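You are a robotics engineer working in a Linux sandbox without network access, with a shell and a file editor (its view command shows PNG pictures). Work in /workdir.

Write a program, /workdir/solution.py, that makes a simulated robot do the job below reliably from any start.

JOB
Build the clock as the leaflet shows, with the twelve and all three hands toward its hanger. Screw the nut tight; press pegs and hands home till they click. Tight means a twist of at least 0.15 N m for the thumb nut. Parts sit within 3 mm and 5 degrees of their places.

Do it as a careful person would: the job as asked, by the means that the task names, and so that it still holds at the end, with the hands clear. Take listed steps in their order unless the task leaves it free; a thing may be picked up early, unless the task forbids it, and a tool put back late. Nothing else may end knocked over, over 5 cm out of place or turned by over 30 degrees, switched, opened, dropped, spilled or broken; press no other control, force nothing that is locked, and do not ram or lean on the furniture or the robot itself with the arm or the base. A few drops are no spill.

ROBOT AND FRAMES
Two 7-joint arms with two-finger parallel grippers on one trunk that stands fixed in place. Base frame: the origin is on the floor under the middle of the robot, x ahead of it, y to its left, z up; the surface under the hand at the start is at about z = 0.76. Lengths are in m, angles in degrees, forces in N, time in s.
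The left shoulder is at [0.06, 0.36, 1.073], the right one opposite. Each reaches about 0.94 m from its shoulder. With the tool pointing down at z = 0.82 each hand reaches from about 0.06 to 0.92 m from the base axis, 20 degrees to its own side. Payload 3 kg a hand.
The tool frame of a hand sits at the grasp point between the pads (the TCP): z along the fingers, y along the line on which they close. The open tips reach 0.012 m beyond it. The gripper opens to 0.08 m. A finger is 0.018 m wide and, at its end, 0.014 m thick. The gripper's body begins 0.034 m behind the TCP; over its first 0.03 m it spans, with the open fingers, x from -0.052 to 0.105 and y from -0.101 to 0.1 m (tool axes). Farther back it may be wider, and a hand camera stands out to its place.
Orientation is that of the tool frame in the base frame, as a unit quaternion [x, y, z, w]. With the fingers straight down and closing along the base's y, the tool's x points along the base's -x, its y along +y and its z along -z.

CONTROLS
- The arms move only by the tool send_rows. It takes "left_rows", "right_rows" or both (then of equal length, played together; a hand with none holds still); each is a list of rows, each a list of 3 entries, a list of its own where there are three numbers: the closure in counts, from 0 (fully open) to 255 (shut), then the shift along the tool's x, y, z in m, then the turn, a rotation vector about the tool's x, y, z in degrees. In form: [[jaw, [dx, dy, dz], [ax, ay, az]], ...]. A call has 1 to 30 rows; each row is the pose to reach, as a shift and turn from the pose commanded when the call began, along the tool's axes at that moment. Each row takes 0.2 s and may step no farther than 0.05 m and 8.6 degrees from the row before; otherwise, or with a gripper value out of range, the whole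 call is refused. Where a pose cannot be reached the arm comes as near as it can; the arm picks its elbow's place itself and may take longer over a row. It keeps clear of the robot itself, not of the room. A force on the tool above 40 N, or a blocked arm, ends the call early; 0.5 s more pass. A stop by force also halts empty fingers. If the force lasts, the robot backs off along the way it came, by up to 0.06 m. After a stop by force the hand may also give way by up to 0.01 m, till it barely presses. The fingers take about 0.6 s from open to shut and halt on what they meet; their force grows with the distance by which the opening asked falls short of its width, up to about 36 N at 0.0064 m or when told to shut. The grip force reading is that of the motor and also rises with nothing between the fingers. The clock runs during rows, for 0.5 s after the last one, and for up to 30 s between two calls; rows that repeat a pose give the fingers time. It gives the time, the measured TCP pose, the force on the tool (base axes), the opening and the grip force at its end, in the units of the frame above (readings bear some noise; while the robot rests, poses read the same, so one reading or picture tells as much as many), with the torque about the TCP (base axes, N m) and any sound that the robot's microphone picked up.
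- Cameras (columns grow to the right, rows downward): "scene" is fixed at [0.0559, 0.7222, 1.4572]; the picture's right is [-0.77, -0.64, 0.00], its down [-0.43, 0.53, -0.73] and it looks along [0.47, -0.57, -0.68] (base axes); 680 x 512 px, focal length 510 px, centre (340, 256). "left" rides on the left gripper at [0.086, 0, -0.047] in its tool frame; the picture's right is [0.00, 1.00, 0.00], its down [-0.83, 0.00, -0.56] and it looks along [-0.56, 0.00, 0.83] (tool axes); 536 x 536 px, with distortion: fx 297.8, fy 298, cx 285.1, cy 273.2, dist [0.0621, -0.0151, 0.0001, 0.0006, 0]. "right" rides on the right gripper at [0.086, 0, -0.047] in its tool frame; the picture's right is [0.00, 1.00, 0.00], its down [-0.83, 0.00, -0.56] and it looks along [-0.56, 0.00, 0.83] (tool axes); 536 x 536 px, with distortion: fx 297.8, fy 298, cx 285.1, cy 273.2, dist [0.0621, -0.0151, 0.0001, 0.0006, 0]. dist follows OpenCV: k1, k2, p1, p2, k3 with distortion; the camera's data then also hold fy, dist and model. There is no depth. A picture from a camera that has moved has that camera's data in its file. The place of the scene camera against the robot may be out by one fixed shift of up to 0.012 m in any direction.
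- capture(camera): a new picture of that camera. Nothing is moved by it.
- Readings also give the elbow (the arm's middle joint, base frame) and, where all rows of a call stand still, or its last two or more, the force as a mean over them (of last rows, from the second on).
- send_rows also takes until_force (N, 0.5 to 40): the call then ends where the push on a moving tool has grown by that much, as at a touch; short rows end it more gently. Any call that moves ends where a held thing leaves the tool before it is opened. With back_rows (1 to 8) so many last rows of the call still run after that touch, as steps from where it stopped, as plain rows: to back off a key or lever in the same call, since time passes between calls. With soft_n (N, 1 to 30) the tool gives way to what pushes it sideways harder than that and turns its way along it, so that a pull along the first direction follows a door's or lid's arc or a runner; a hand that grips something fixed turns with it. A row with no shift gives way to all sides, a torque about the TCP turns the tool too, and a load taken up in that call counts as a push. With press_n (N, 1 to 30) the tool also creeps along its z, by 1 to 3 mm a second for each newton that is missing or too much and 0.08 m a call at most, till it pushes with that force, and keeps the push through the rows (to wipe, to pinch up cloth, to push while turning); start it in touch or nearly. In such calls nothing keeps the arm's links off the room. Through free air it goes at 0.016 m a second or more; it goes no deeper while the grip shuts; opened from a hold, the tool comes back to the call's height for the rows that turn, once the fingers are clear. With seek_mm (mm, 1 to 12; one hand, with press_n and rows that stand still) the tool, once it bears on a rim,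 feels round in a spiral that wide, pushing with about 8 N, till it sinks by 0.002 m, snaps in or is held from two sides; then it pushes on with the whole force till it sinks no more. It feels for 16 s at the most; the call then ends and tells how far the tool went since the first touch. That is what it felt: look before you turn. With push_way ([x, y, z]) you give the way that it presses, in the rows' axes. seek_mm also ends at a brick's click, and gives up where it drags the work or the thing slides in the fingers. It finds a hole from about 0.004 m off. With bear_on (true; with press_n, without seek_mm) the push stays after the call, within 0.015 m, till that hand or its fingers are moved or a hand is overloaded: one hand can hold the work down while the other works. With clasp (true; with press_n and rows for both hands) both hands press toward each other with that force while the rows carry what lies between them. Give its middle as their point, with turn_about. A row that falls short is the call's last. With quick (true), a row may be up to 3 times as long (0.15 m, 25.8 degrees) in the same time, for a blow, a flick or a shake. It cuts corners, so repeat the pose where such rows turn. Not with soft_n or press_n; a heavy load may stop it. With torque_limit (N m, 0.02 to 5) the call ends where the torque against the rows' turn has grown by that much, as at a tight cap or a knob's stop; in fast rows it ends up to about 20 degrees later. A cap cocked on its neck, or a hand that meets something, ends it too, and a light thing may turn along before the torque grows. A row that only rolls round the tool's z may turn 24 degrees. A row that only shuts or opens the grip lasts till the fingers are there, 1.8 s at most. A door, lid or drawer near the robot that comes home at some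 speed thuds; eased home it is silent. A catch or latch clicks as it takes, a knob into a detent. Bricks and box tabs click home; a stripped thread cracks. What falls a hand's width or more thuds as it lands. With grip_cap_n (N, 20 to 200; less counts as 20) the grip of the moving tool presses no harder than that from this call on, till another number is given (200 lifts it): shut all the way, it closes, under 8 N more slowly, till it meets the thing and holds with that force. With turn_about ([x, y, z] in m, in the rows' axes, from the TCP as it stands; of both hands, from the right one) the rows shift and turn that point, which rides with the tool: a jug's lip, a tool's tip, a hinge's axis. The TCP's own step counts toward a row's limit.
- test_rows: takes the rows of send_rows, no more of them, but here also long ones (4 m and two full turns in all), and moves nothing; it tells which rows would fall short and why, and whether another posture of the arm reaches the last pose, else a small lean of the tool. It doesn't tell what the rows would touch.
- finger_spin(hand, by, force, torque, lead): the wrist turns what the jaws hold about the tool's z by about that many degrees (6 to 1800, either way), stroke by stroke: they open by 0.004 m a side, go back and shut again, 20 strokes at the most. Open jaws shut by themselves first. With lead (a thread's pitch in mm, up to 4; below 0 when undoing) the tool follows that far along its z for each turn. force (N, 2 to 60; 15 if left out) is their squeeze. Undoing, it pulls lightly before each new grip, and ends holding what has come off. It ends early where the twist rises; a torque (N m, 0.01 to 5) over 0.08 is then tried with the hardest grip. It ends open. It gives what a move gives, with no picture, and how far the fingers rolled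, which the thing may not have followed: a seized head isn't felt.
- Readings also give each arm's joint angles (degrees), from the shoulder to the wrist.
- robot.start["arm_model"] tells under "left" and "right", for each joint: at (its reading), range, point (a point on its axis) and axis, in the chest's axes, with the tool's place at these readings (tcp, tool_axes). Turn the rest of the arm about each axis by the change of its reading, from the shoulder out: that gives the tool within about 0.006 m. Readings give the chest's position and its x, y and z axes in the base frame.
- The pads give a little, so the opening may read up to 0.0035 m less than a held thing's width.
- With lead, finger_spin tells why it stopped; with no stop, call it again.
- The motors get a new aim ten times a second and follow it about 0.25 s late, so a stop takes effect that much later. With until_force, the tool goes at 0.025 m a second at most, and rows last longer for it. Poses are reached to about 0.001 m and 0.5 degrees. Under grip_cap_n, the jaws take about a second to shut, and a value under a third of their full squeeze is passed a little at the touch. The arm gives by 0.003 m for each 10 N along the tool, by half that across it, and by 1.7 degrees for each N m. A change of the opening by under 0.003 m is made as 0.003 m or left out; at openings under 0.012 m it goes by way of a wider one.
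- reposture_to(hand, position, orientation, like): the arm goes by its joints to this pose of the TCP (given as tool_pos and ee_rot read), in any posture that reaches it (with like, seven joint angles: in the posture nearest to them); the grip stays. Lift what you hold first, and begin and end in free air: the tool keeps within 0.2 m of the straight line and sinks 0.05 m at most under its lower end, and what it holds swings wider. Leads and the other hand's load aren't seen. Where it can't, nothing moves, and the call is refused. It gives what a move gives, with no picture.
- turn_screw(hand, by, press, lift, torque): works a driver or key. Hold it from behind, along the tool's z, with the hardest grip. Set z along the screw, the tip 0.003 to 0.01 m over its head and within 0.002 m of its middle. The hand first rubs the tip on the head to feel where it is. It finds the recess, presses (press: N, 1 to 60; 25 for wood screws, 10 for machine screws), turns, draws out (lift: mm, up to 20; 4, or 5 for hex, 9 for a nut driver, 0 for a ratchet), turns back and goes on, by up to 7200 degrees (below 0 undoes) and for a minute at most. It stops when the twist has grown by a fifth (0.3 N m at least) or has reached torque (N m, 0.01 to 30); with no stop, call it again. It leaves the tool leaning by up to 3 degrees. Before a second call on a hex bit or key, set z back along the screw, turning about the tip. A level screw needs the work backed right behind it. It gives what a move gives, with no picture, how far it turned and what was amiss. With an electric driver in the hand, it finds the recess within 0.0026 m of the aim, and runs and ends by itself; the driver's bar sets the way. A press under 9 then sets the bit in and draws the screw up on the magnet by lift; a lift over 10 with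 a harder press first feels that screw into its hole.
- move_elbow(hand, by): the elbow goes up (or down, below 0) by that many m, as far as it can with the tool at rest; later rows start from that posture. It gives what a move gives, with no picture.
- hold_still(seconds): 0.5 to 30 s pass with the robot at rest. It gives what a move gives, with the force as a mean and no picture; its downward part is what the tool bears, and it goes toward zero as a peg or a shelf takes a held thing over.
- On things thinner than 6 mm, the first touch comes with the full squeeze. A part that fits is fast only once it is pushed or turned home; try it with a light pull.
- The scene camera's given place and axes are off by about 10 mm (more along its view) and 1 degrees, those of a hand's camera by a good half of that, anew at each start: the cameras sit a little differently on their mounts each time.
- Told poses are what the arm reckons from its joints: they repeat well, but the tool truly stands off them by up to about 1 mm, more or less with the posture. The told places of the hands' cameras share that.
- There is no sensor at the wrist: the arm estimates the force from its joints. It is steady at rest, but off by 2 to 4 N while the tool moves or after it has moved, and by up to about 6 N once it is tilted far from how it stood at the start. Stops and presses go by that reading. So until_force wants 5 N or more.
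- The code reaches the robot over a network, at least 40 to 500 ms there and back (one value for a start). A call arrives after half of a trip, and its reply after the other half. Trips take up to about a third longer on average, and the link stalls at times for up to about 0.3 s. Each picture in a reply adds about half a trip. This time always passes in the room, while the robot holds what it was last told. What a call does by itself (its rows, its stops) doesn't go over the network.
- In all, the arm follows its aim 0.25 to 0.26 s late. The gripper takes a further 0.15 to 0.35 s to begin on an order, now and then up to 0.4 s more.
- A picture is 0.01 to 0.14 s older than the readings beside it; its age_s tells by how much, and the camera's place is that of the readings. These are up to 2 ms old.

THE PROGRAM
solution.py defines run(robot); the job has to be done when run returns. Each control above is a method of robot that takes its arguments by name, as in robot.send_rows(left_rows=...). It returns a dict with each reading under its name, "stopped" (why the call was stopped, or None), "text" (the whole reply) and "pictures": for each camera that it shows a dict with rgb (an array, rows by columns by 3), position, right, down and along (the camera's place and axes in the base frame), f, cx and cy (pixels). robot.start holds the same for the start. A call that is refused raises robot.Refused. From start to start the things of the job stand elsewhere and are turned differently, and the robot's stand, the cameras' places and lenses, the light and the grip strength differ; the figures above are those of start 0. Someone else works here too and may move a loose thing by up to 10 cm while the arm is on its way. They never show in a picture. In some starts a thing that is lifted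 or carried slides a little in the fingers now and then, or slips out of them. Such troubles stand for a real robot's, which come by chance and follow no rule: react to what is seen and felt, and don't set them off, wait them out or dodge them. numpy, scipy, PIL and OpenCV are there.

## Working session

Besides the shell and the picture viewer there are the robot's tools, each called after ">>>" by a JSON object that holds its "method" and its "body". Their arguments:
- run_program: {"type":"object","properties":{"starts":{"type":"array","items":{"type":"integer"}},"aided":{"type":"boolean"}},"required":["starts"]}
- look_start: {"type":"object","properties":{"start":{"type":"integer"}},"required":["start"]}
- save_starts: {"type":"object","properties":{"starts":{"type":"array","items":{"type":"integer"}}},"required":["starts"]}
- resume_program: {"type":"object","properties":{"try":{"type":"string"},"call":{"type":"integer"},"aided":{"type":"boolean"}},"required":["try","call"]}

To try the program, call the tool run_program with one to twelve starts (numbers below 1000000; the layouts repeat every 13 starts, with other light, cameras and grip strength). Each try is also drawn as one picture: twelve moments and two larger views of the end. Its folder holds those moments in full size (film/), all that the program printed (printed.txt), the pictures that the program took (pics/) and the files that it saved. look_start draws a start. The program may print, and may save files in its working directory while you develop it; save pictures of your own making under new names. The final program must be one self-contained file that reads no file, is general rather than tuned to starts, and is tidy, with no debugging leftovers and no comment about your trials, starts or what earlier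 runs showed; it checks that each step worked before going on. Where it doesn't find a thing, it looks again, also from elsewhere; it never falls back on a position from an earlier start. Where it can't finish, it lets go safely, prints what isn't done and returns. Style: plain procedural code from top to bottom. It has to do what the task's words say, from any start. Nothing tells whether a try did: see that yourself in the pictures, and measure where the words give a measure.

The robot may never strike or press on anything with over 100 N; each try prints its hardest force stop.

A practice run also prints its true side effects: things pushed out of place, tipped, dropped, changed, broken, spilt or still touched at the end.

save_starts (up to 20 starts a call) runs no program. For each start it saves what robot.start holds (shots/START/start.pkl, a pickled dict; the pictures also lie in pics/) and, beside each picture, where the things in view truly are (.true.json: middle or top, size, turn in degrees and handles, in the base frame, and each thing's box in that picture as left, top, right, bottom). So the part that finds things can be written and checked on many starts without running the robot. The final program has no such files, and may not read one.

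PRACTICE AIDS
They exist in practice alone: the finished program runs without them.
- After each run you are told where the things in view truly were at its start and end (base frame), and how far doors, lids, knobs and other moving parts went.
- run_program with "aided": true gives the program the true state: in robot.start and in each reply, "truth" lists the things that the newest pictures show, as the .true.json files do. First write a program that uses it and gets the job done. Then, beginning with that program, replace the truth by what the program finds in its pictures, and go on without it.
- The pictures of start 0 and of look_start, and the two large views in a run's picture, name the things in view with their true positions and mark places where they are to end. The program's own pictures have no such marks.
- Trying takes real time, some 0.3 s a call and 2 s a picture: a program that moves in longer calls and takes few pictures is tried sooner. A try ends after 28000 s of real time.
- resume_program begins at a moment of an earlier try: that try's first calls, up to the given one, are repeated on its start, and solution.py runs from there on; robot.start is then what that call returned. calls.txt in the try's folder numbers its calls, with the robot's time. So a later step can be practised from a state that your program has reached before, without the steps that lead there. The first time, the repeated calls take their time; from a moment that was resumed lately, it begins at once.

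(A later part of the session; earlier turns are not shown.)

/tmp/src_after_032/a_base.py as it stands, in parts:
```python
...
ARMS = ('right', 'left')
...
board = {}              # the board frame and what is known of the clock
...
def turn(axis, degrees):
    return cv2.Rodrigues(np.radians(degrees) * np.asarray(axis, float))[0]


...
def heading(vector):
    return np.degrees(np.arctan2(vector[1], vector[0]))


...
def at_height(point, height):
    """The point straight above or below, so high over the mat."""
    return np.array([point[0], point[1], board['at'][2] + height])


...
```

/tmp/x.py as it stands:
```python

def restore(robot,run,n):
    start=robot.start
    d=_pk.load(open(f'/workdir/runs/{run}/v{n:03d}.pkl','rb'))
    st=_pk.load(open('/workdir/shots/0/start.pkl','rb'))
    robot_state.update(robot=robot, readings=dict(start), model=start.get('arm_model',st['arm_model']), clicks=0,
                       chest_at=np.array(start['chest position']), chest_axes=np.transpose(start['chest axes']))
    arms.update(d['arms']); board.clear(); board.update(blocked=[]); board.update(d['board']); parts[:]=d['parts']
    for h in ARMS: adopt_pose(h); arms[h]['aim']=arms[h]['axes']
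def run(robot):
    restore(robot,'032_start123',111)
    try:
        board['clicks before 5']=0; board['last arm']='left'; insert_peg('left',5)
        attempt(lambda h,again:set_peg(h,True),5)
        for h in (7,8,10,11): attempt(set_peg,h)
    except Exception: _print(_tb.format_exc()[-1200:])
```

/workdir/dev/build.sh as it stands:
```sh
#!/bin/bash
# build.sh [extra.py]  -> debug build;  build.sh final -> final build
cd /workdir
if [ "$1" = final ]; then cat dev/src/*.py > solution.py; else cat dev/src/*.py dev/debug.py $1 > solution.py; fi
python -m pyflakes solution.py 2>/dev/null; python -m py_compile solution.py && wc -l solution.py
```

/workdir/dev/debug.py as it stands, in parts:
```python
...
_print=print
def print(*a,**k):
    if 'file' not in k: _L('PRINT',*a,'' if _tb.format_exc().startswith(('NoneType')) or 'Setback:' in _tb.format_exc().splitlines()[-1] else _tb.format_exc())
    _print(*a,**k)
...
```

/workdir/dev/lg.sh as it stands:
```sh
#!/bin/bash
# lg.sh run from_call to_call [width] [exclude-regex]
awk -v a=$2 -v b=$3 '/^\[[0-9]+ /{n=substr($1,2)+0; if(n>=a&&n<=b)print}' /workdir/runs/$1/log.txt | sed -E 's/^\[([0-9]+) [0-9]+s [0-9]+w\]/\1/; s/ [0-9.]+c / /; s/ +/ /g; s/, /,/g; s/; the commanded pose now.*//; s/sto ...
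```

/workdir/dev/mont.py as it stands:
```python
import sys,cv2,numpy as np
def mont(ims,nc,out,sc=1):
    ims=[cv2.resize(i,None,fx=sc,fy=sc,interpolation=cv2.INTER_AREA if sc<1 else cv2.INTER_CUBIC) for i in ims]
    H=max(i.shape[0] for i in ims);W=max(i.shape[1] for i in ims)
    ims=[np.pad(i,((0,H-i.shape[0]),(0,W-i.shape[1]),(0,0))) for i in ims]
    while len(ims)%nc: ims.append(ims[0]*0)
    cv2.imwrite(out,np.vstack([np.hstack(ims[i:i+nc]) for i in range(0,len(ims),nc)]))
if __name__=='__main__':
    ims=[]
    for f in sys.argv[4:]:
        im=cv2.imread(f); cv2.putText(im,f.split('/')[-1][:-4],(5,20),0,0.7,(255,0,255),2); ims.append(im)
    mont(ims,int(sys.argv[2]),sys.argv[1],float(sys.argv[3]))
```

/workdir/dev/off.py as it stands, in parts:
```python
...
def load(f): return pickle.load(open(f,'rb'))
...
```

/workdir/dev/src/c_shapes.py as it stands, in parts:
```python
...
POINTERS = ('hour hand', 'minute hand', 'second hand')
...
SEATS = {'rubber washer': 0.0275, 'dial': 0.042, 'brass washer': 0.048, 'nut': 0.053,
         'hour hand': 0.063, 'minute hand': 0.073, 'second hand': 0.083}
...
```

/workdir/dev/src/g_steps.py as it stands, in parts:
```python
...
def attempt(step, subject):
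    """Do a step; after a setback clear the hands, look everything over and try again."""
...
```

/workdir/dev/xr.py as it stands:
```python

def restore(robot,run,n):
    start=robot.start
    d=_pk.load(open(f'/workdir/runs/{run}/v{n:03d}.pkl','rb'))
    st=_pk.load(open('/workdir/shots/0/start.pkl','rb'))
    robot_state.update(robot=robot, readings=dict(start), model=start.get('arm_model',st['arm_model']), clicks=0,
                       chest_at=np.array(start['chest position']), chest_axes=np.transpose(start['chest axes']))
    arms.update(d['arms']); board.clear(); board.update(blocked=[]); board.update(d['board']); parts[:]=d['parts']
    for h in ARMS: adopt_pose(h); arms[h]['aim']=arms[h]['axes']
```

>>> {"method": "resume_program", "body": {"try": "032_start123", "call": 508, "aided": true}}

```text
start 123: the program ran to its end; ended at 1252 s after 168 calls; force stops 0; side effects: none; picture: runs/034_start123/film.png
truly, at the start (base frame, m): rubber washer middle [0.645, -0.27, 0.779], turned -90.0 degrees; clock dial middle [0.638, 0.389, 0.778], turned -101.0 degrees; brass washer middle [0.585, -0.27, 0.779], turned -90.0 degrees; thumb nut middle [0.674, -0.36, 0.764], turned 114.0 degrees; gold hour peg middle [0.542, -0.139, 0.776], turned 168.0 degrees; gold hour peg middle [0.78, -0.216, 0.767], turned -3.0 degrees; red hour peg middle [0.63, -0.103, 0.781], turned -90.0 degrees; gold hour peg middle [0.586, -0.147, 0.781], turned -90.0 degrees; gold hour peg middle [0.536, -0.215, 0.776], turned -175.0 degrees; red hour peg middle [0.488, -0.276, 0.776], turned 180.0 degrees; gold hour peg middle [0.63, -0.147, 0.781], turned -90.0 degrees; gold hour peg middle [0.467, -0.136, 0.776], turned -164.0 degrees; red hour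 peg middle [0.729, 0.124, 0.776], turned 167.0 degrees; gold hour peg middle [0.568, -0.37, 0.767], turned 20.0 degrees; gold hour peg middle [0.63, -0.059, 0.781], turned -90.0 degrees; red hour peg middle [0.771, -0.079, 0.767], turned 145.0 degrees
truly, at the end (base frame, m): clock dial middle [0.571, 0.099, 0.807], turned -90.0 degrees; brass washer middle [0.571, 0.099, 0.817], turned -39.0 degrees; thumb nut middle [0.571, 0.099, 0.822], turned 83.0 degrees; gold hour peg middle [0.509, 0.135, 0.808], turned 154.0 degrees; gold hour peg middle [0.509, 0.063, 0.809], turned 180.0 degrees; red hour peg middle [0.643, 0.099, 0.808], turned -44.0 degrees; gold hour peg middle [0.534, 0.037, 0.808], turned -45.0 degrees; gold hour peg middle [0.607, 0.161, 0.808], turned 168.0 degrees; red hour peg middle [0.57, 0.027, 0.808], turned -163.0 degrees; gold hour peg middle [0.606, 0.037, 0.808], turned -45.0 degrees; gold hour peg middle [0.633, 0.135, 0.808], turned 148.0 degrees; red hour peg middle [0.499, 0.099, 0.809], turned 104.0 degrees; gold hour peg middle [0.535, 0.162, 0.808], turned -122.0 degrees; gold hour peg middle [0.633, 0.063, 0.808], turned -135.0 degrees; red hour peg middle [0.571, 0.171, 0.808], turned 136.0 degrees; hour hand middle [0.505, -0.061, 0.773], turned 180.0 degrees
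truly, parts that move: drying box knob turns from -35 (shut) to 35 (open) degrees: -35 at the start, -35 to -35 on the way, -35 at the end; drying box door turns from 0 (shut) to 110 (open) degrees: 0 at the start, 0 to 0 on the way, 0 at the end
```

```bash
cd /workdir; dev/lg.sh 034_start123 0 170 210 'plan_grip|look_again|step_aside|track_dial|prior|hand_over|see_load'
```

```text
4 left {'press_n': 7} [0.4961,0.066,0.8277] F [-1.5,-0.4,4.4] gap 0.0129 []
4 touch_with_peg v1 0.8277 miss[-0.4,-0.3,0.6]
5 see_tip v2 left hold[1.4,-0.3,8.5] ax[ 0.23 0. -0.97] gold peg b[-132.6,190.8,50.1] up0.98 hd164.0 err[-1.1,0.4,-0.3] true yaw-90 tilt13 true peg-hole[-9.8,0.6,-0.2] mine tip-hole[-12.4,0.3,-0.2]
8 left {'press_n': 7} [0.493,0.0658,0.827] F [-0.1,0.5,4.9] gap 0.0129 []
8 touch_with_peg v2 0.8270 miss[-0.0,0.6,0.3]
9 see_tip v3 left hold[2.0,-0.3,7.9] ax[ 0.24 0. -0.97] gold peg b[-133.6,190.6,50.4] up1.00 hd-174.8 err[-0.5,0.1,0.9] true yaw-91 tilt1 true peg-hole[-10.5,0.9,-2.5] mine tip-hole[-10.5,1.0,-2.5]
12 left {'press_n': 7} [0.5033,0.0643,0.8255] F [-2.8,1.4,4.2] gap 0.0129 []
12 touch_with_peg v3 0.8255 miss[-0.2,-0.3,1.1]
13 left {'press_n': 22} [0.5044,0.0637,0.82] F [-2.2,1.2,21.4] gap 0.0129 ['heard: snap']
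15 attempt v3 ==== <lambda> 5 True
27 pick_up v5 left hand over gap 0.0046
43 right {'press_n': 7} [0.5018,0.1447,0.827] F [-3.3,-1.7,7.6] gap 0.0129 []
43 touch_with_peg v8 0.8270 miss[-0.1,0.1,1.7]
44 see_tip v9 right hold[2.9,-0.3,7.7] ax[ 0.01 -0. -1. ] gold peg b[-126.7,267.9,50.4] up1.00 hd-87.0 err[0.5,0.4,0.9] true yaw-116 tilt2 true peg-hole[-8.4,0.5,-0.1] mine tip-hole[-7.9,0.3,-0.1]
47 right {'press_n': 7} [0.506,0.138,0.8257] F [-2.2,-2.2,6.3] gap 0.0129 []
47 touch_with_peg v9 0.8257 miss[0.1,0.0,1.3]
48 right {'press_n': 22} [0.5062,0.1386,0.8181] F [-8.7,-7.5,21.9] gap 0.0129 ['heard: snap']
50 attempt v9 ==== set_peg 7 True
64 pick_up v12 right hand over gap 0.005
80 left {'press_n': 7} [0.5327,0.1502,0.8269] F [-2.7,0.9,7.6] gap 0.0129 []
80 touch_with_peg v15 0.8269 miss[0.3,0.1,-0.3]
81 see_tip v16 left hold[-1.0,-0.2,7.4] ax[-0.04 0. -1. ] gold peg b[-97.8,274.4,50.4] up1.00 hd76.6 err[-0.6,-1.0,0.9] true yaw-33 tilt5 true peg-hole[-11.2,2.0,-0.0] mine tip-hole[-11.2,1.2,-0.0]
84 left {'press_n': 7} [0.5347,0.1622,0.8255] F [-1.3,0.0,6.0] gap 0.0129 []
84 touch_with_peg v16 0.8255 miss[0.4,-0.3,1.2]
85 left {'press_n': 22} [0.5349,0.1623,0.8186] F [-4.4,2.4,21.4] gap 0.0129 ['heard: snap']
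87 attempt v16 ==== set_peg 8 True
98 pick_up v18 right hand over gap 0.005
114 left {'press_n': 7} [0.597,0.1556,0.8269] F [-0.8,-2.5,7.0] gap 0.0129 []
114 touch_with_peg v21 0.8269 miss[0.4,-0.4,-0.3]
115 see_tip v22 left hold[-1.2,-0.2,7.4] ax[ 0.01 0. -1. ] gold peg b[-34.2,280.3,50.4] up1.00 hd2.8 err[-1.1,-0.3,0.9] true yaw-101 tilt1 true peg-hole[-11.8,0.5,-0.2] mine tip-hole[-11.4,-0.1,-0.2]
118 left {'press_n': 7} [0.6068,0.1611,0.8256] F [0.3,-0.4,4.1] gap 0.0129 []
118 touch_with_peg v22 0.8256 miss[-0.0,-0.1,1.3]
119 left {'press_n': 22} [0.6079,0.1619,0.8182] F [-5.0,1.7,20.9] gap 0.0129 ['heard: snap']
121 attempt v22 ==== set_peg 10 True
130 pick_up v24 right shift gap 0.0129
135 put_down v24 right None
146 pick_up v26 right hand over gap 0.005
161 left {'press_n': 7} [0.622,0.1379,0.8278] F [-0.6,-0.7,6.0] gap 0.0129 []
161 touch_with_peg v29 0.8278 miss[0.1,-0.6,-0.2]
162 see_tip v30 left hold[0.2,-0.2,8.2] ax[ 0.02 0. -1. ] gold peg b[-8.1,263.2,50.4] up1.00 hd92.3 err[-0.9,-0.4,0.9] true yaw-123 tilt1 true peg-hole[-10.8,-0.1,-0.2] mine tip-hole[-10.3,0.1,-0.2]
165 left {'press_n': 7} [0.6318,0.1351,0.8262] F [1.0,-0.5,5.3] gap 0.0129 []
165 touch_with_peg v30 0.8262 miss[0.2,-0.4,1.4]
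166 left {'press_n': 22} [0.6326,0.1346,0.8184] F [-6.7,1.4,23.5] gap 0.0129 ['heard: snap']
168 attempt v30 ==== set_peg 11 True
```

```bash
cd /workdir; dev/lg.sh 032_start122 745 775 170; echo; dev/lg.sh 032_start117 875 900 170; echo; sed -n '759,763p' runs/032_start122/calls.txt; sed -n '891,895p' runs/032_start117/calls.txt; cd dev; python - <<'EOF'
exec(open('off.py').read())
for run,ns in (('032_start122',range(146,154)),('032_start117',range(171,178))):
    for n in ns:
        d=load(f'/workdir/runs/{run}/v{n:03d}.pkl'); print(run,n,d['call'],d['arm'],[p['kind'] for p in d['parts']],{h:d['arms'][h]['load'] and d['arms'][h]['load']['kind'] for h in ARMS},list(d['board']['fitted'])[-1])
EOF
```

```text
750 step_aside v145 right True
754 survey v147 
758 locate_shaft v149 True [0.5693 0.1006 0.7695]
758 seen_on_shaft v149 None
758 plan_grip v149 right shift c10.5 [57,0,0] b[-82.7,98.5,16.5] w0.009 o0.017
761 look_again v150 minute hand b[-78.6,103.8,7.5] up-0.00 hd-144.0 q0.62 n1
761 PRINT Setback: the minute hand cannot be gripped where it lies. 
768 step_aside v153 right True
772 survey v155 

875 pick_up v170 left fit gap 0.0134
878 prior left hold[0.0,0.0,9.0] ax[-0. -0. -1.] minute hand b[-59.1,225.9,108.2] up1.00 hd-1.3
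878 see_load v171 left hold[-0.2,0.1,8.3] ax[-0. -0. -1.] minute hand b[-59.3,225.8,108.9] up1.00 hd-1.3
880 locate_shaft v172 True [0.4213 0.1 0.7693]
882 prior left hold[-0.2,0.1,8.3] ax[-0. -0. -1.] minute hand b[-58.9,224.8,107.8] up1.00 hd-0.9
882 see_load v173 left hold[0.3,-0.1,8.0] ax[-0. -0. -1.] minute hand b[-58.5,225.1,108.0] up1.00 hd-1.2
884 left {uf6} [0.4205,0.0992,0.8603] F [-1.3,-0.4,0.1] gap 0.0134 ["TOUCH r5
885 left {'press_n': 9,'seek_mm': 2} [0.4209,0.0995,0.8519] F [-1.1,1.0,0.7] gap 0.0134 ['the left tool went since the first touch: [0.0003,0.0002,-0.0082]','stopped in r
887 left {'press_n': 22} [0.4213,0.0995,0.8492] F [-5.4,5.6,22.8] gap 0.0134 ['heard: snap']
893 locate_shaft v175 True [0.4215 0.0998 0.7697]
893 seen_on_shaft v175 minute hand b[-59.2,224.7,73.7] up1.00 hd-0.9
893 attempt v175 ==== press_hand minute hand True
893 plan_grip v175 right shift c10.1 [81,-15,0] b[-202.4,539.5,15.1] w0.013 o0.021
893 PRINT Setback: there is no free way for the right arm. 
899 step_aside v177 left True

759 1543.4 s reposture_to
760 1544.7 s reposture_to
761 1545.0 s capture
762 1548.8 s reposture_to
763 1549.1 s capture
891 1468.9 s send_rows
892 1470.8 s reposture_to
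893 1471.0 s capture
894 1472.6 s reposture_to
895 1472.7 s capture
032_start122 146 752 left ['second hand'] {'right': None, 'left': None} hour hand
032_start122 147 754 left ['second hand'] {'right': None, 'left': None} hour hand
032_start122 148 756 right ['second hand', 'minute hand'] {'right': None, 'left': None} hour hand
032_start122 149 758 right ['second hand', 'minute hand'] {'right': None, 'left': None} hour hand
032_start122 150 761 right ['second hand', 'minute hand'] {'right': None, 'left': None} hour hand
032_start122 151 763 right ['second hand', 'minute hand'] {'right': None, 'left': None} hour hand
032_start122 152 765 right ['second hand', 'minute hand'] {'right': None, 'left': None} hour hand
032_start122 153 767 right ['second hand', 'minute hand'] {'right': None, 'left': None} hour hand
032_start117 171 878 left ['second hand'] {'right': None, 'left': 'minute hand'} hour hand
032_start117 172 880 left ['second hand'] {'right': None, 'left': 'minute hand'} hour hand
032_start117 173 882 left ['second hand'] {'right': None, 'left': 'minute hand'} hour hand
032_start117 174 891 left ['second hand'] {'right': None, 'left': None} hour hand
032_start117 175 893 left ['second hand'] {'right': None, 'left': None} hour hand
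032_start117 176 896 right ['second hand'] {'right': None, 'left': None} minute hand
032_start117 177 898 right ['second hand'] {'right': None, 'left': None} minute hand
```

```bash
cd /workdir/dev; cat > x7.py <<'EOF'
def run(robot):
    try:
        if abs(robot.start['time']-1545)<20:
            restore(robot,'032_start122',150)
            board['clicks before minute hand']=0
            for n in POINTERS[1:]: attempt(press_hand,n)
        else:
            restore(robot,'032_start117',175)
            board['fitted']['minute hand']=(at_height(board['shaft'],SEATS['minute hand']),turn(Z,heading(board['hanger'])))
            attempt(press_hand,'second hand')
        attempt(draw_back,None)
    except Exception: _print(_tb.format_exc()[-1200:])
EOF
cat xr.py x7.py > /tmp/x.py; ./build.sh /tmp/x.py
```

```text
2402 solution.py
```

>>> {"method": "resume_program", "body": {"try": "032_start122", "call": 761, "aided": true}}

```text
start 122: the program ran to its end; ended at 1677 s after 79 calls; force stops 0; side effects: none; picture: runs/035_start122/film.png
truly, at the start (base frame, m): rubber washer middle [0.645, -0.27, 0.779], turned -90.0 degrees; clock dial middle [0.625, 0.335, 0.778], turned 50.0 degrees; brass washer middle [0.585, -0.27, 0.779], turned -90.0 degrees; thumb nut middle [0.588, -0.415, 0.764], turned -21.0 degrees; gold hour peg middle [0.411, 0.114, 0.767], turned 128.0 degrees; gold hour peg middle [0.759, -0.171, 0.767], turned -8.0 degrees; red hour peg middle [0.534, -0.158, 0.776], turned -2.0 degrees; gold hour peg middle [0.431, -0.19, 0.776], turned 14.0 degrees; gold hour peg middle [0.537, -0.267, 0.776], turned -110.0 degrees; red hour peg middle [0.722, -0.269, 0.776], turned 7.0 degrees; gold hour peg middle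 [0.538, -0.129, 0.776], turned 58.0 degrees; gold hour peg middle [0.586, -0.103, 0.781], turned -90.0 degrees; red hour peg middle [0.728, 0.062, 0.776], turned 55.0 degrees; gold hour peg middle [0.61, -0.229, 0.776], turned 17.0 degrees; gold hour peg middle [0.425, -0.075, 0.776], turned -42.0 degrees; red hour peg middle [0.795, -0.303, 0.767], turned -58.0 degrees
truly, at the end (base frame, m): clock dial middle [0.569, 0.101, 0.807], turned -91.0 degrees; thumb nut middle [0.57, 0.101, 0.822], turned 145.0 degrees; gold hour peg middle [0.632, 0.136, 0.808], turned 91.0 degrees; gold hour peg middle [0.603, 0.038, 0.808], turned -152.0 degrees; red hour peg middle [0.57, 0.173, 0.808], turned -16.0 degrees; gold hour peg middle [0.606, 0.162, 0.808], turned -106.0 degrees; gold hour peg middle [0.531, 0.039, 0.808], turned -106.0 degrees; red hour peg middle [0.567, 0.029, 0.808], turned -75.0 degrees; gold hour peg middle [0.507, 0.138, 0.808], turned -106.0 degrees; gold hour peg middle [0.63, 0.064, 0.808], turned 179.0 degrees; red hour peg middle [0.497, 0.102, 0.808], turned 166.0 degrees; gold hour peg middle [0.534, 0.164, 0.808], turned -63.0 degrees; gold hour peg middle [0.506, 0.066, 0.808], turned -166.0 degrees; red hour peg middle [0.641, 0.099, 0.808], turned -161.0 degrees; hour hand middle [0.591, 0.1, 0.832], turned -91.0 degrees; minute hand middle [0.606, 0.1, 0.842], turned -91.0 degrees
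```

>>> {"method": "resume_program", "body": {"try": "032_start117", "call": 893, "aided": true}}

```text
start 117: the program ran to its end; ended at 1580 s after 53 calls; force stops 2, the hardest at 40 N; side effects: none; picture: runs/036_start117/film.png
truly, at the start (base frame, m): rubber washer middle [0.495, -0.27, 0.779], turned -90.0 degrees; clock dial middle [0.474, 0.387, 0.778], turned 38.0 degrees; brass washer middle [0.435, -0.27, 0.779], turned -90.0 degrees; thumb nut middle [0.525, -0.315, 0.773], turned -42.0 degrees; gold hour peg middle [0.273, 0.043, 0.776], turned 66.0 degrees; gold hour peg middle [0.64, -0.036, 0.767], turned 102.0 degrees; red hour peg middle [0.48, -0.103, 0.781], turned -90.0 degrees; gold hour peg middle [0.436, -0.147, 0.781], turned -90.0 degrees; gold hour peg middle [0.482, -0.363, 0.767], turned 45.0 degrees; red hour peg middle [0.414, -0.352, 0.767], turned 88.0 degrees; gold hour peg middle [0.48, -0.147, 0.781], turned -90.0 degrees; gold hour peg middle [0.436, -0.103, 0.781], turned -90.0 degrees; red hour peg middle [0.654, -0.159, 0.767], turned 81.0 degrees; gold hour peg middle [0.39, -0.228, 0.776], turned 107.0 degrees; gold hour peg middle [0.272, -0.12, 0.776], turned 137.0 degrees; red hour peg middle [0.551, -0.053, 0.776], turned -2.0 degrees
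truly, at the end (base frame, m): clock dial middle [0.423, 0.1, 0.807], turned -90.0 degrees; thumb nut middle [0.423, 0.1, 0.822], turned -48.0 degrees; gold hour peg middle [0.552, -0.255, 0.778], turned 136.0 degrees; gold hour peg middle [0.576, 0.002, 0.776], turned 20.0 degrees; red hour peg middle [0.495, 0.1, 0.808], turned -105.0 degrees; gold hour peg middle [0.459, 0.038, 0.808], turned -90.0 degrees; gold hour peg middle [0.387, 0.163, 0.809], turned -90.0 degrees; red hour peg middle [0.351, 0.1, 0.808], turned 74.0 degrees; gold hour peg middle [0.485, 0.064, 0.808], turned 179.0 degrees; gold hour peg middle [0.387, 0.038, 0.808], turned -104.0 degrees; red hour peg middle [0.422, 0.028, 0.808], turned -121.0 degrees; gold hour peg middle [0.36, 0.064, 0.808], turned 122.0 degrees; red hour peg middle [0.569, 0.038, 0.776], turned -3.0 degrees; hour hand middle [0.444, 0.099, 0.832], turned -91.0 degrees; minute hand middle [0.459, 0.1, 0.842], turned -89.0 degrees; second hand middle [0.462, 0.1, 0.852], turned -90.0 degrees
```

```bash
cd /workdir; ls runs/032_start117 | grep -v pkl; ls runs/036_start117 | grep -v pkl; cd dev; python - <<'EOF'
exec(open('off.py').read())
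for run,ns in (('032_start117',[175,176,177,178,179]),('036_start117',[1,2,3,4])):
    for n in ns:
        d=load(f'/workdir/runs/{run}/v{n:03d}.pkl'); print(run,n,[(t['name'][:4],np.round(t['centre'],3).tolist()) for t in d['truth'] if 'peg' in t['name'] and 'centre' in t and t['centre'][2]<0.8], sum('peg' in t['name'] and 'centre' in t and t['centre'][2]>0.8 for t in d['truth']))
EOF
cd ..; dev/lg.sh 035_start122 0 80 170; echo;  dev/lg.sh 036_start117 0 80 170
```

```text
calls.txt
film
film.png
log.txt
pics
printed.txt
solution.py
calls.txt
film
film.png
log.txt
pics
printed.txt
solution.py
032_start117 175 [] 12
032_start117 176 [] 12
032_start117 177 [] 12
032_start117 178 [] 12
032_start117 179 [] 12
036_start117 1 [('gold', [0.552, -0.255, 0.778]), ('gold', [0.576, 0.002, 0.776]), ('red ', [0.569, 0.038, 0.776])] 9
036_start117 2 [('gold', [0.552, -0.255, 0.778]), ('gold', [0.576, 0.002, 0.776]), ('red ', [0.569, 0.038, 0.776])] 9
036_start117 3 [('gold', [0.552, -0.255, 0.778]), ('gold', [0.576, 0.002, 0.776]), ('red ', [0.569, 0.038, 0.776])] 9
036_start117 4 [('gold', [0.552, -0.255, 0.778]), ('gold', [0.576, 0.002, 0.776]), ('red ', [0.569, 0.038, 0.776])] 9
0 plan_grip v0 right shift c10.2 [57,0,0] b[-82.7,98.5,16.5] w0.009 o0.017
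2 look_again v1 minute hand b[-78.7,103.8,7.5] up0.00 hd-143.8 q0.63 n1
2 plan_grip v1 None
2 plan_shove v1 right [90,-15,0] [-55.2,100.7,15.9] [-92.2,100.7,15.9]
8 shove v1 minute hand
8 plan_grip v1 right shift c8.3 [36,0,0] b[-112.9,105.9,14.0] w0.009 o0.017
10 look_again v2 minute hand b[-114.3,102.7,7.5] up0.00 hd-118.8 q0.84 n1
10 plan_grip v2 right shift c8.9 [61,0,0] b[-112.7,105.7,14.0] w0.009 o0.017
13 look_again v3 minute hand b[-114.3,102.6,7.5] up0.00 hd-119.4 q0.79 n2
13 plan_grip v3 right shift c7.7 [61,0,0] b[-112.6,105.6,14.0] w0.009 o0.017
17 pick_up v3 right shift gap 0.0087
23 tip_over v3 right [ 0.478 -0.0378 0.7735]
24 put_down v3 right None
24 plan_grip v3 right shift c8.8 [61,0,0] b[-149.4,89.3,13.5] w0.009 o0.017
26 look_again v4 minute hand b[-154.5,87.3,4.5] up1.00 hd-114.4 q0.92 n1
26 plan_grip v4 right fit c1.1 [43,0,0] b[-154.5,87.3,13.5] w0.015 o0.023
29 look_again v5 minute hand b[-154.3,87.1,4.5] up1.00 hd-114.5 q0.89 n2
29 plan_grip v5 right fit c0.0 [43,0,0] b[-154.3,87.1,13.5] w0.015 o0.023
33 pick_up v5 right fit gap 0.0131
36 prior right hold[0.0,0.0,9.0] ax[ 0. -0. -1.] minute hand b[-60.2,224.5,108.6] up1.00 hd-0.4
36 see_load v6 right hold[-0.1,-0.0,7.9] ax[ 0. -0. -1.] minute hand b[-60.2,224.5,109.7] up1.00 hd-0.8
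38 locate_shaft v7 True [0.5678 0.1007 0.7694]
40 prior right hold[-0.1,-0.0,7.9] ax[ 0. -0. -1.] minute hand b[-61.6,224.8,106.9] up1.00 hd-0.3
40 see_load v8 right hold[-0.0,0.2,8.2] ax[ 0. 0. -1.] minute hand b[-61.7,224.5,106.6] up1.00 hd0.2
42 right {uf6} [0.5694,0.1015,0.8599] F [-0.7,0.8,0.9] gap 0.0131 ["TOUCH r6
43 right {'press_n': 9,'seek_mm': 2} [0.5704,0.0998,0.8518] F [0.0,-0.5,1.6] gap 0.0131 ['the right tool went since the first touch: [0.0008,-0.0018,-0.0083]','stopped in
45 right {'press_n': 22} [0.5705,0.1003,0.8495] F [-5.9,-6.8,20.6] gap 0.0132 ['heard: snap']
51 locate_shaft v10 True [0.5689 0.1006 0.7695]
51 seen_on_shaft v10 minute hand b[-59.8,224.4,73.7] up1.00 hd-1.3
51 attempt v10 ==== press_hand minute hand True
51 plan_grip v10 left fit c0.6 [-89,0,0] b[-191.5,455.5,14.0] w0.013 o0.021
52 step_aside v10 right True
54 look_again v11 second hand b[-191.0,455.1,5.0] up1.00 hd68.7 q0.85 n1
54 plan_grip v11 left fit c0.1 [-89,0,0] b[-191.0,455.1,14.0] w0.013 o0.021
57 look_again v12 second hand b[-190.7,454.5,5.0] up1.00 hd68.6 q0.87 n2
57 plan_grip v12 left fit c0.1 [-89,0,0] b[-190.7,454.5,14.0] w0.013 o0.021
61 pick_up v12 left fit gap 0.0117
64 prior left hold[0.0,0.0,9.0] ax[-0. -0. -1.] second hand b[-60.7,225.1,108.9] up1.00 hd-0.4
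64 see_load v13 left hold[-0.1,0.1,7.6] ax[-0. -0. -1.] second hand b[-60.8,225.0,110.4] up1.00 hd-0.4
66 locate_shaft v14 True [0.5691 0.1001 0.7695]
68 prior left hold[-0.1,0.1,7.6] ax[-0. -0. -1.] second hand b[-59.7,224.5,107.7] up1.00 hd-0.4
68 see_load v15 left hold[0.2,0.0,7.1] ax[-0. -0. -1.] second hand b[-59.5,224.6,108.2] up1.00 hd-0.3
71 left {'press_n': 22} [0.5696,0.099,0.8584] F [-7.6,7.6,19.9] gap 0.0114 ['heard: snap']
77 locate_shaft v17 True [0.5679 0.1015 0.7696]
77 seen_on_shaft v17 second hand b[-60.8,225.5,84.4] up1.00 hd-0.9
77 attempt v17 ==== press_hand second hand True
78 step_aside v17 right True
79 step_aside v17 left True
79 attempt v17 ==== draw_back None True

0 plan_grip v0 right shift c9.9 [81,-15,0] b[-202.4,539.5,15.1] w0.013 o0.021
1 step_aside v0 left True
10 look_again v1 second hand b[-201.8,540.5,6.5] up-0.00 hd85.2 q0.64 n1
10 plan_grip v1 right shift c11.4 [85,-12,0] b[-202.2,535.2,14.6] w0.01 o0.018
13 look_again v2 second hand b[-201.8,541.2,5.0] up1.00 hd73.3 q0.71 n2
13 plan_grip v2 right shift c9.5 [81,-15,0] b[-202.2,538.5,15.1] w0.013 o0.021
17 pick_up v2 right shift gap 0.0118
22 put_down v2 right None
22 plan_grip v2 right fit c2.3 [96,0,0] b[-155.0,500.0,14.0] w0.013 o0.021
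24 look_again v3 second hand b[-156.2,499.5,6.5] up0.00 hd76.2 q0.63 n1
24 plan_grip v3 right shift c10.5 [76,0,0] b[-157.0,496.1,13.0] w0.01 o0.018
26 look_again v4 second hand b[-155.6,500.1,5.0] up1.00 hd72.7 q0.73 n2
26 plan_grip v4 right fit c3.3 [95,0,0] b[-155.6,500.1,14.0] w0.013 o0.021
29 look_again v5 second hand b[-155.5,500.8,5.0] up1.00 hd72.8 q0.68 n3
29 plan_grip v5 right fit c2.2 [95,0,0] b[-155.5,500.8,14.0] w0.013 o0.021
31 look_again v6 second hand b[-155.5,500.6,5.0] up1.00 hd72.4 q0.76 n4
31 plan_grip v6 right fit c2.2 [95,0,0] b[-155.5,500.6,14.0] w0.013 o0.021
35 pick_up v6 right fit gap 0.0118
38 prior right hold[0.0,0.0,9.0] ax[-0. 0. -1.] second hand b[-58.7,224.7,107.8] up1.00 hd-1.2
38 see_load v7 right hold[0.1,-0.0,10.1] ax[-0. 0. -1.] second hand b[-58.8,224.6,106.7] up1.00 hd-2.0
40 locate_shaft v8 True [0.4241 0.0998 0.7693]
42 prior right hold[0.1,-0.0,10.1] ax[-0. 0. -1.] second hand b[-56.1,225.1,108.5] up1.00 hd-1.5
42 see_load v9 right hold[0.0,-0.0,10.1] ax[-0. 0. -1.] second hand b[-56.0,225.2,108.5] up1.00 hd-1.6
44 right {uf6} [0.4239,0.1001,0.8635] F [0.8,0.8,0.3] gap 0.0118 ["TOUCH r3
45 right {'press_n': 22} [0.424,0.1002,0.8622] F [-4.4,-6.4,20.8] gap 0.0118 ['heard: snap,snap']
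51 locate_shaft v11 True [0.4235 0.0998 0.7695]
51 seen_on_shaft v11 second hand b[-57.6,224.6,83.6] up1.00 hd0.1
51 attempt v11 ==== press_hand second hand True
52 step_aside v11 right True
53 step_aside v11 left True
53 attempt v11 ==== draw_back None True
```

```bash
cd /workdir/dev; cat t11.py; timeout 500 python t11.py 032_start123 032_start121 2>&1 | tail -30; ./build.sh
```

```text
exec(open('off.py').read())
import re
def centre(name,at,axes):
    if 'peg' in name: return at-0.0035*axes[:,2]
    if name in POINTERS: return at+axes[:,0]*{'hour hand':.0213,'minute hand':.0363,'second hand':.0388}[name]
    return at
res=[]
for run in sys.argv[1:]:
    for l in open(f'/workdir/runs/{run}/log.txt'):
        m=re.search(r'look_again v(\d+) \S+ (.*?) b(\[.*?\]) up(\S+) hd(\S+)(.*) n(\d+)$',l)
        if not m: continue
        n,k=int(m[1]),int(m[7]); vs=vs_(run,range(n-k+1,n+1)); spot=from_board(*np.array(eval(m[3]))/1000); spot=at_height(spot,ground_height(spot)+0.005)
        p=identify(vs,KINDS[m[2]]['colour'],spot)
        if not p: print(run,n,'NONE',l[20:150]); continue
        c=centre(p['kind'],p['at'],p['axes']); T=[t for t in vs[-1]['truth'] if 'centre' in t]; t=min(T,key=lambda t:norm(c-t['centre']))
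        tilt=np.degrees(np.arccos(np.clip(p['axes'][2,2],-1,1))); e=(c-t['centre'])*1000
        if 'peg' in p['kind']: res.append([k,*e])
        if abs(tilt-t['tilt'])>12 and 'peg' in p['kind'] or p['kind']!=m[2] or (norm(e)>2.6 and norm(e)<30) or abs(p['axes'][2,2]-float(m[4]))>0.2: print(run,n,k,p['kind'],'tilt %.0f true %s'%(tilt,t['tilt']),e.round(1),'q%.2f'%p['quality'],'| was',m[4],m[6][:22])
r=np.array(res); print(len(r),[ (k,np.median(r[r[:,0]==k,1:],0).round(2),r[r[:,0]==k,1:].std(0).round(2)) for k in (1,2)])
032_start123 167 2 gold peg tilt 134 true 55 [0.5 1.9 2.4] q0.89 | was -0.69  err[0.5, 1.8, 2.4] tr
032_start123 168 3 gold peg tilt 134 true 55 [-0.1 -0.4  2.4] q0.86 | was -0.69  err[-0.1, -0.4, 2.4] 
032_start123 169 4 gold peg tilt 134 true 55 [-0.1 -0.4  2.4] q0.86 | was -0.69  err[-0.2, -0.4, 2.4] 
032_start123 170 5 gold peg tilt 134 true 55 [0.6 1.5 2.4] q0.89 | was -0.69  err[0.5, 1.6, 2.4] tr
032_start123 171 6 gold peg tilt 134 true 55 [-0.5  0.3  2.4] q0.83 | was -0.69  err[-0.5, 0.3, 2.4] t
032_start123 172 7 gold peg tilt 90 true 55 [-0.3 -1.  -0. ] q0.85 | was -0.00  err[-0.3, -1.1, -0.0]
032_start123 173 8 gold peg tilt 90 true 55 [-0.3 -1.  -0. ] q0.85 | was -0.00  err[-0.3, -1.1, -0.0]
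032_start123 174 9 gold peg tilt 90 true 55 [-0.5 -1.2 -0. ] q0.82 | was -0.00  err[-0.3, -1.2, -0.0]
032_start123 183 3 gold peg tilt 90 true 90 [-0.3 -0.8 -0. ] q0.92 | was -1.00  err[-1.9, -2.4, 2.5] 
032_start123 185 5 gold peg tilt 90 true 90 [-0.4 -0.8 -0. ] q0.93 | was -1.00  err[-2.0, -2.3, 2.5] 
032_start123 213 7 gold peg tilt 90 true 90 [ 0.6 -2.6 -0. ] q0.85 | was -0.69  err[5.0, -3.2, 2.4] t
032_start123 214 8 gold peg tilt 90 true 90 [ 0.7 -2.9 -0. ] q0.86 | was -0.69  err[5.1, -3.2, 2.4] t
032_start123 215 9 gold peg tilt 90 true 90 [ 0.9 -2.5 -0. ] q0.81 | was -0.69  err[5.2, -3.0, 2.4] t
032_start123 223 2 gold peg tilt 90 true 90 [ 0.9 -0.3 -0. ] q0.86 | was -0.69  err[-0.4, 0.0, 2.4] t
032_start123 236 1 gold peg tilt 12 true 15 [ 3.1 -2.7 -7. ] q0.92 | was 0.97  err[3.0, -2.9, -7.2] 
032_start123 237 2 gold peg tilt 134 true 15 [ 2.3 -0.7  2.4] q0.78 | was -0.69  err[2.1, -0.4, 2.4] t
032_start123 238 3 gold peg tilt 161 true 15 [ 2.2 -0.5  3.4] q0.83 | was -0.95  err[2.2, -0.6, 3.3] t
032_start123 239 4 gold peg tilt 161 true 15 [ 2.2 -0.5  3.5] q0.83 | was -0.94  err[2.2, -0.5, 3.3] t
032_start123 240 5 gold peg tilt 134 true 15 [1.6 0.7 2.4] q0.77 | was 0.97  err[2.3, -0.6, 0.1] t
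032_start123 241 1 gold peg tilt 85 true 90 [ 0.4 -0.8 -2.7] q0.94 | was 0.10  err[0.5, -0.9, -3.0] 
032_start123 242 2 gold peg tilt 90 true 90 [-0.1 -0.4 -0. ] q0.91 | was -1.00  err[1.9, -1.8, 2.5] t
032_start123 244 4 gold peg tilt 90 true 90 [-0.1 -0.4 -0. ] q0.92 | was -1.00  err[1.8, -1.8, 2.5] t
032_start123 246 6 gold peg tilt 90 true 90 [ 3.2 -2.6 -0. ] q0.90 | was -0.00  err[2.9, -2.5, -0.0] 
032_start123 262 2 gold peg tilt 90 true 90 [ 0.3 -0.8 -0. ] q0.84 | was -0.69  err[4.3, -2.6, 2.4] t
032_start123 299 1 gold peg tilt 134 true 90 [ 0.6 -1.3  2.4] q0.83 | was -0.00  err[3.0, -4.2, -0.0] 
032_start121 55 1 red peg tilt 90 true 90 [0.7 1.  0. ] q0.94 | was -0.51  err[0.5, 0.6, 2.6] tr
032_start121 100 1 gold peg tilt 90 true 90 [-0.8  0.5  0. ] q0.91 | was -0.69  err[-0.5, 0.0, 2.4] t
032_start121 105 2 gold peg tilt 90 true 90 [ 1.  -0.4  0. ] q0.92 | was -1.00  err[3.1, -1.2, 2.5] t
032_start121 125 1 gold peg tilt 90 true 90 [0.2 0.3 0. ] q0.95 | was -0.58  err[0.1, 0.3, 0.5] tr
163 [(1, array([ 0.24, -0.36, -0.02]), array([0.63, 0.77, 1.41])), (2, array([ 0.22, -0.26,  0.01]), array([0.53, 0.77, 0.73]))]
2381 solution.py
```

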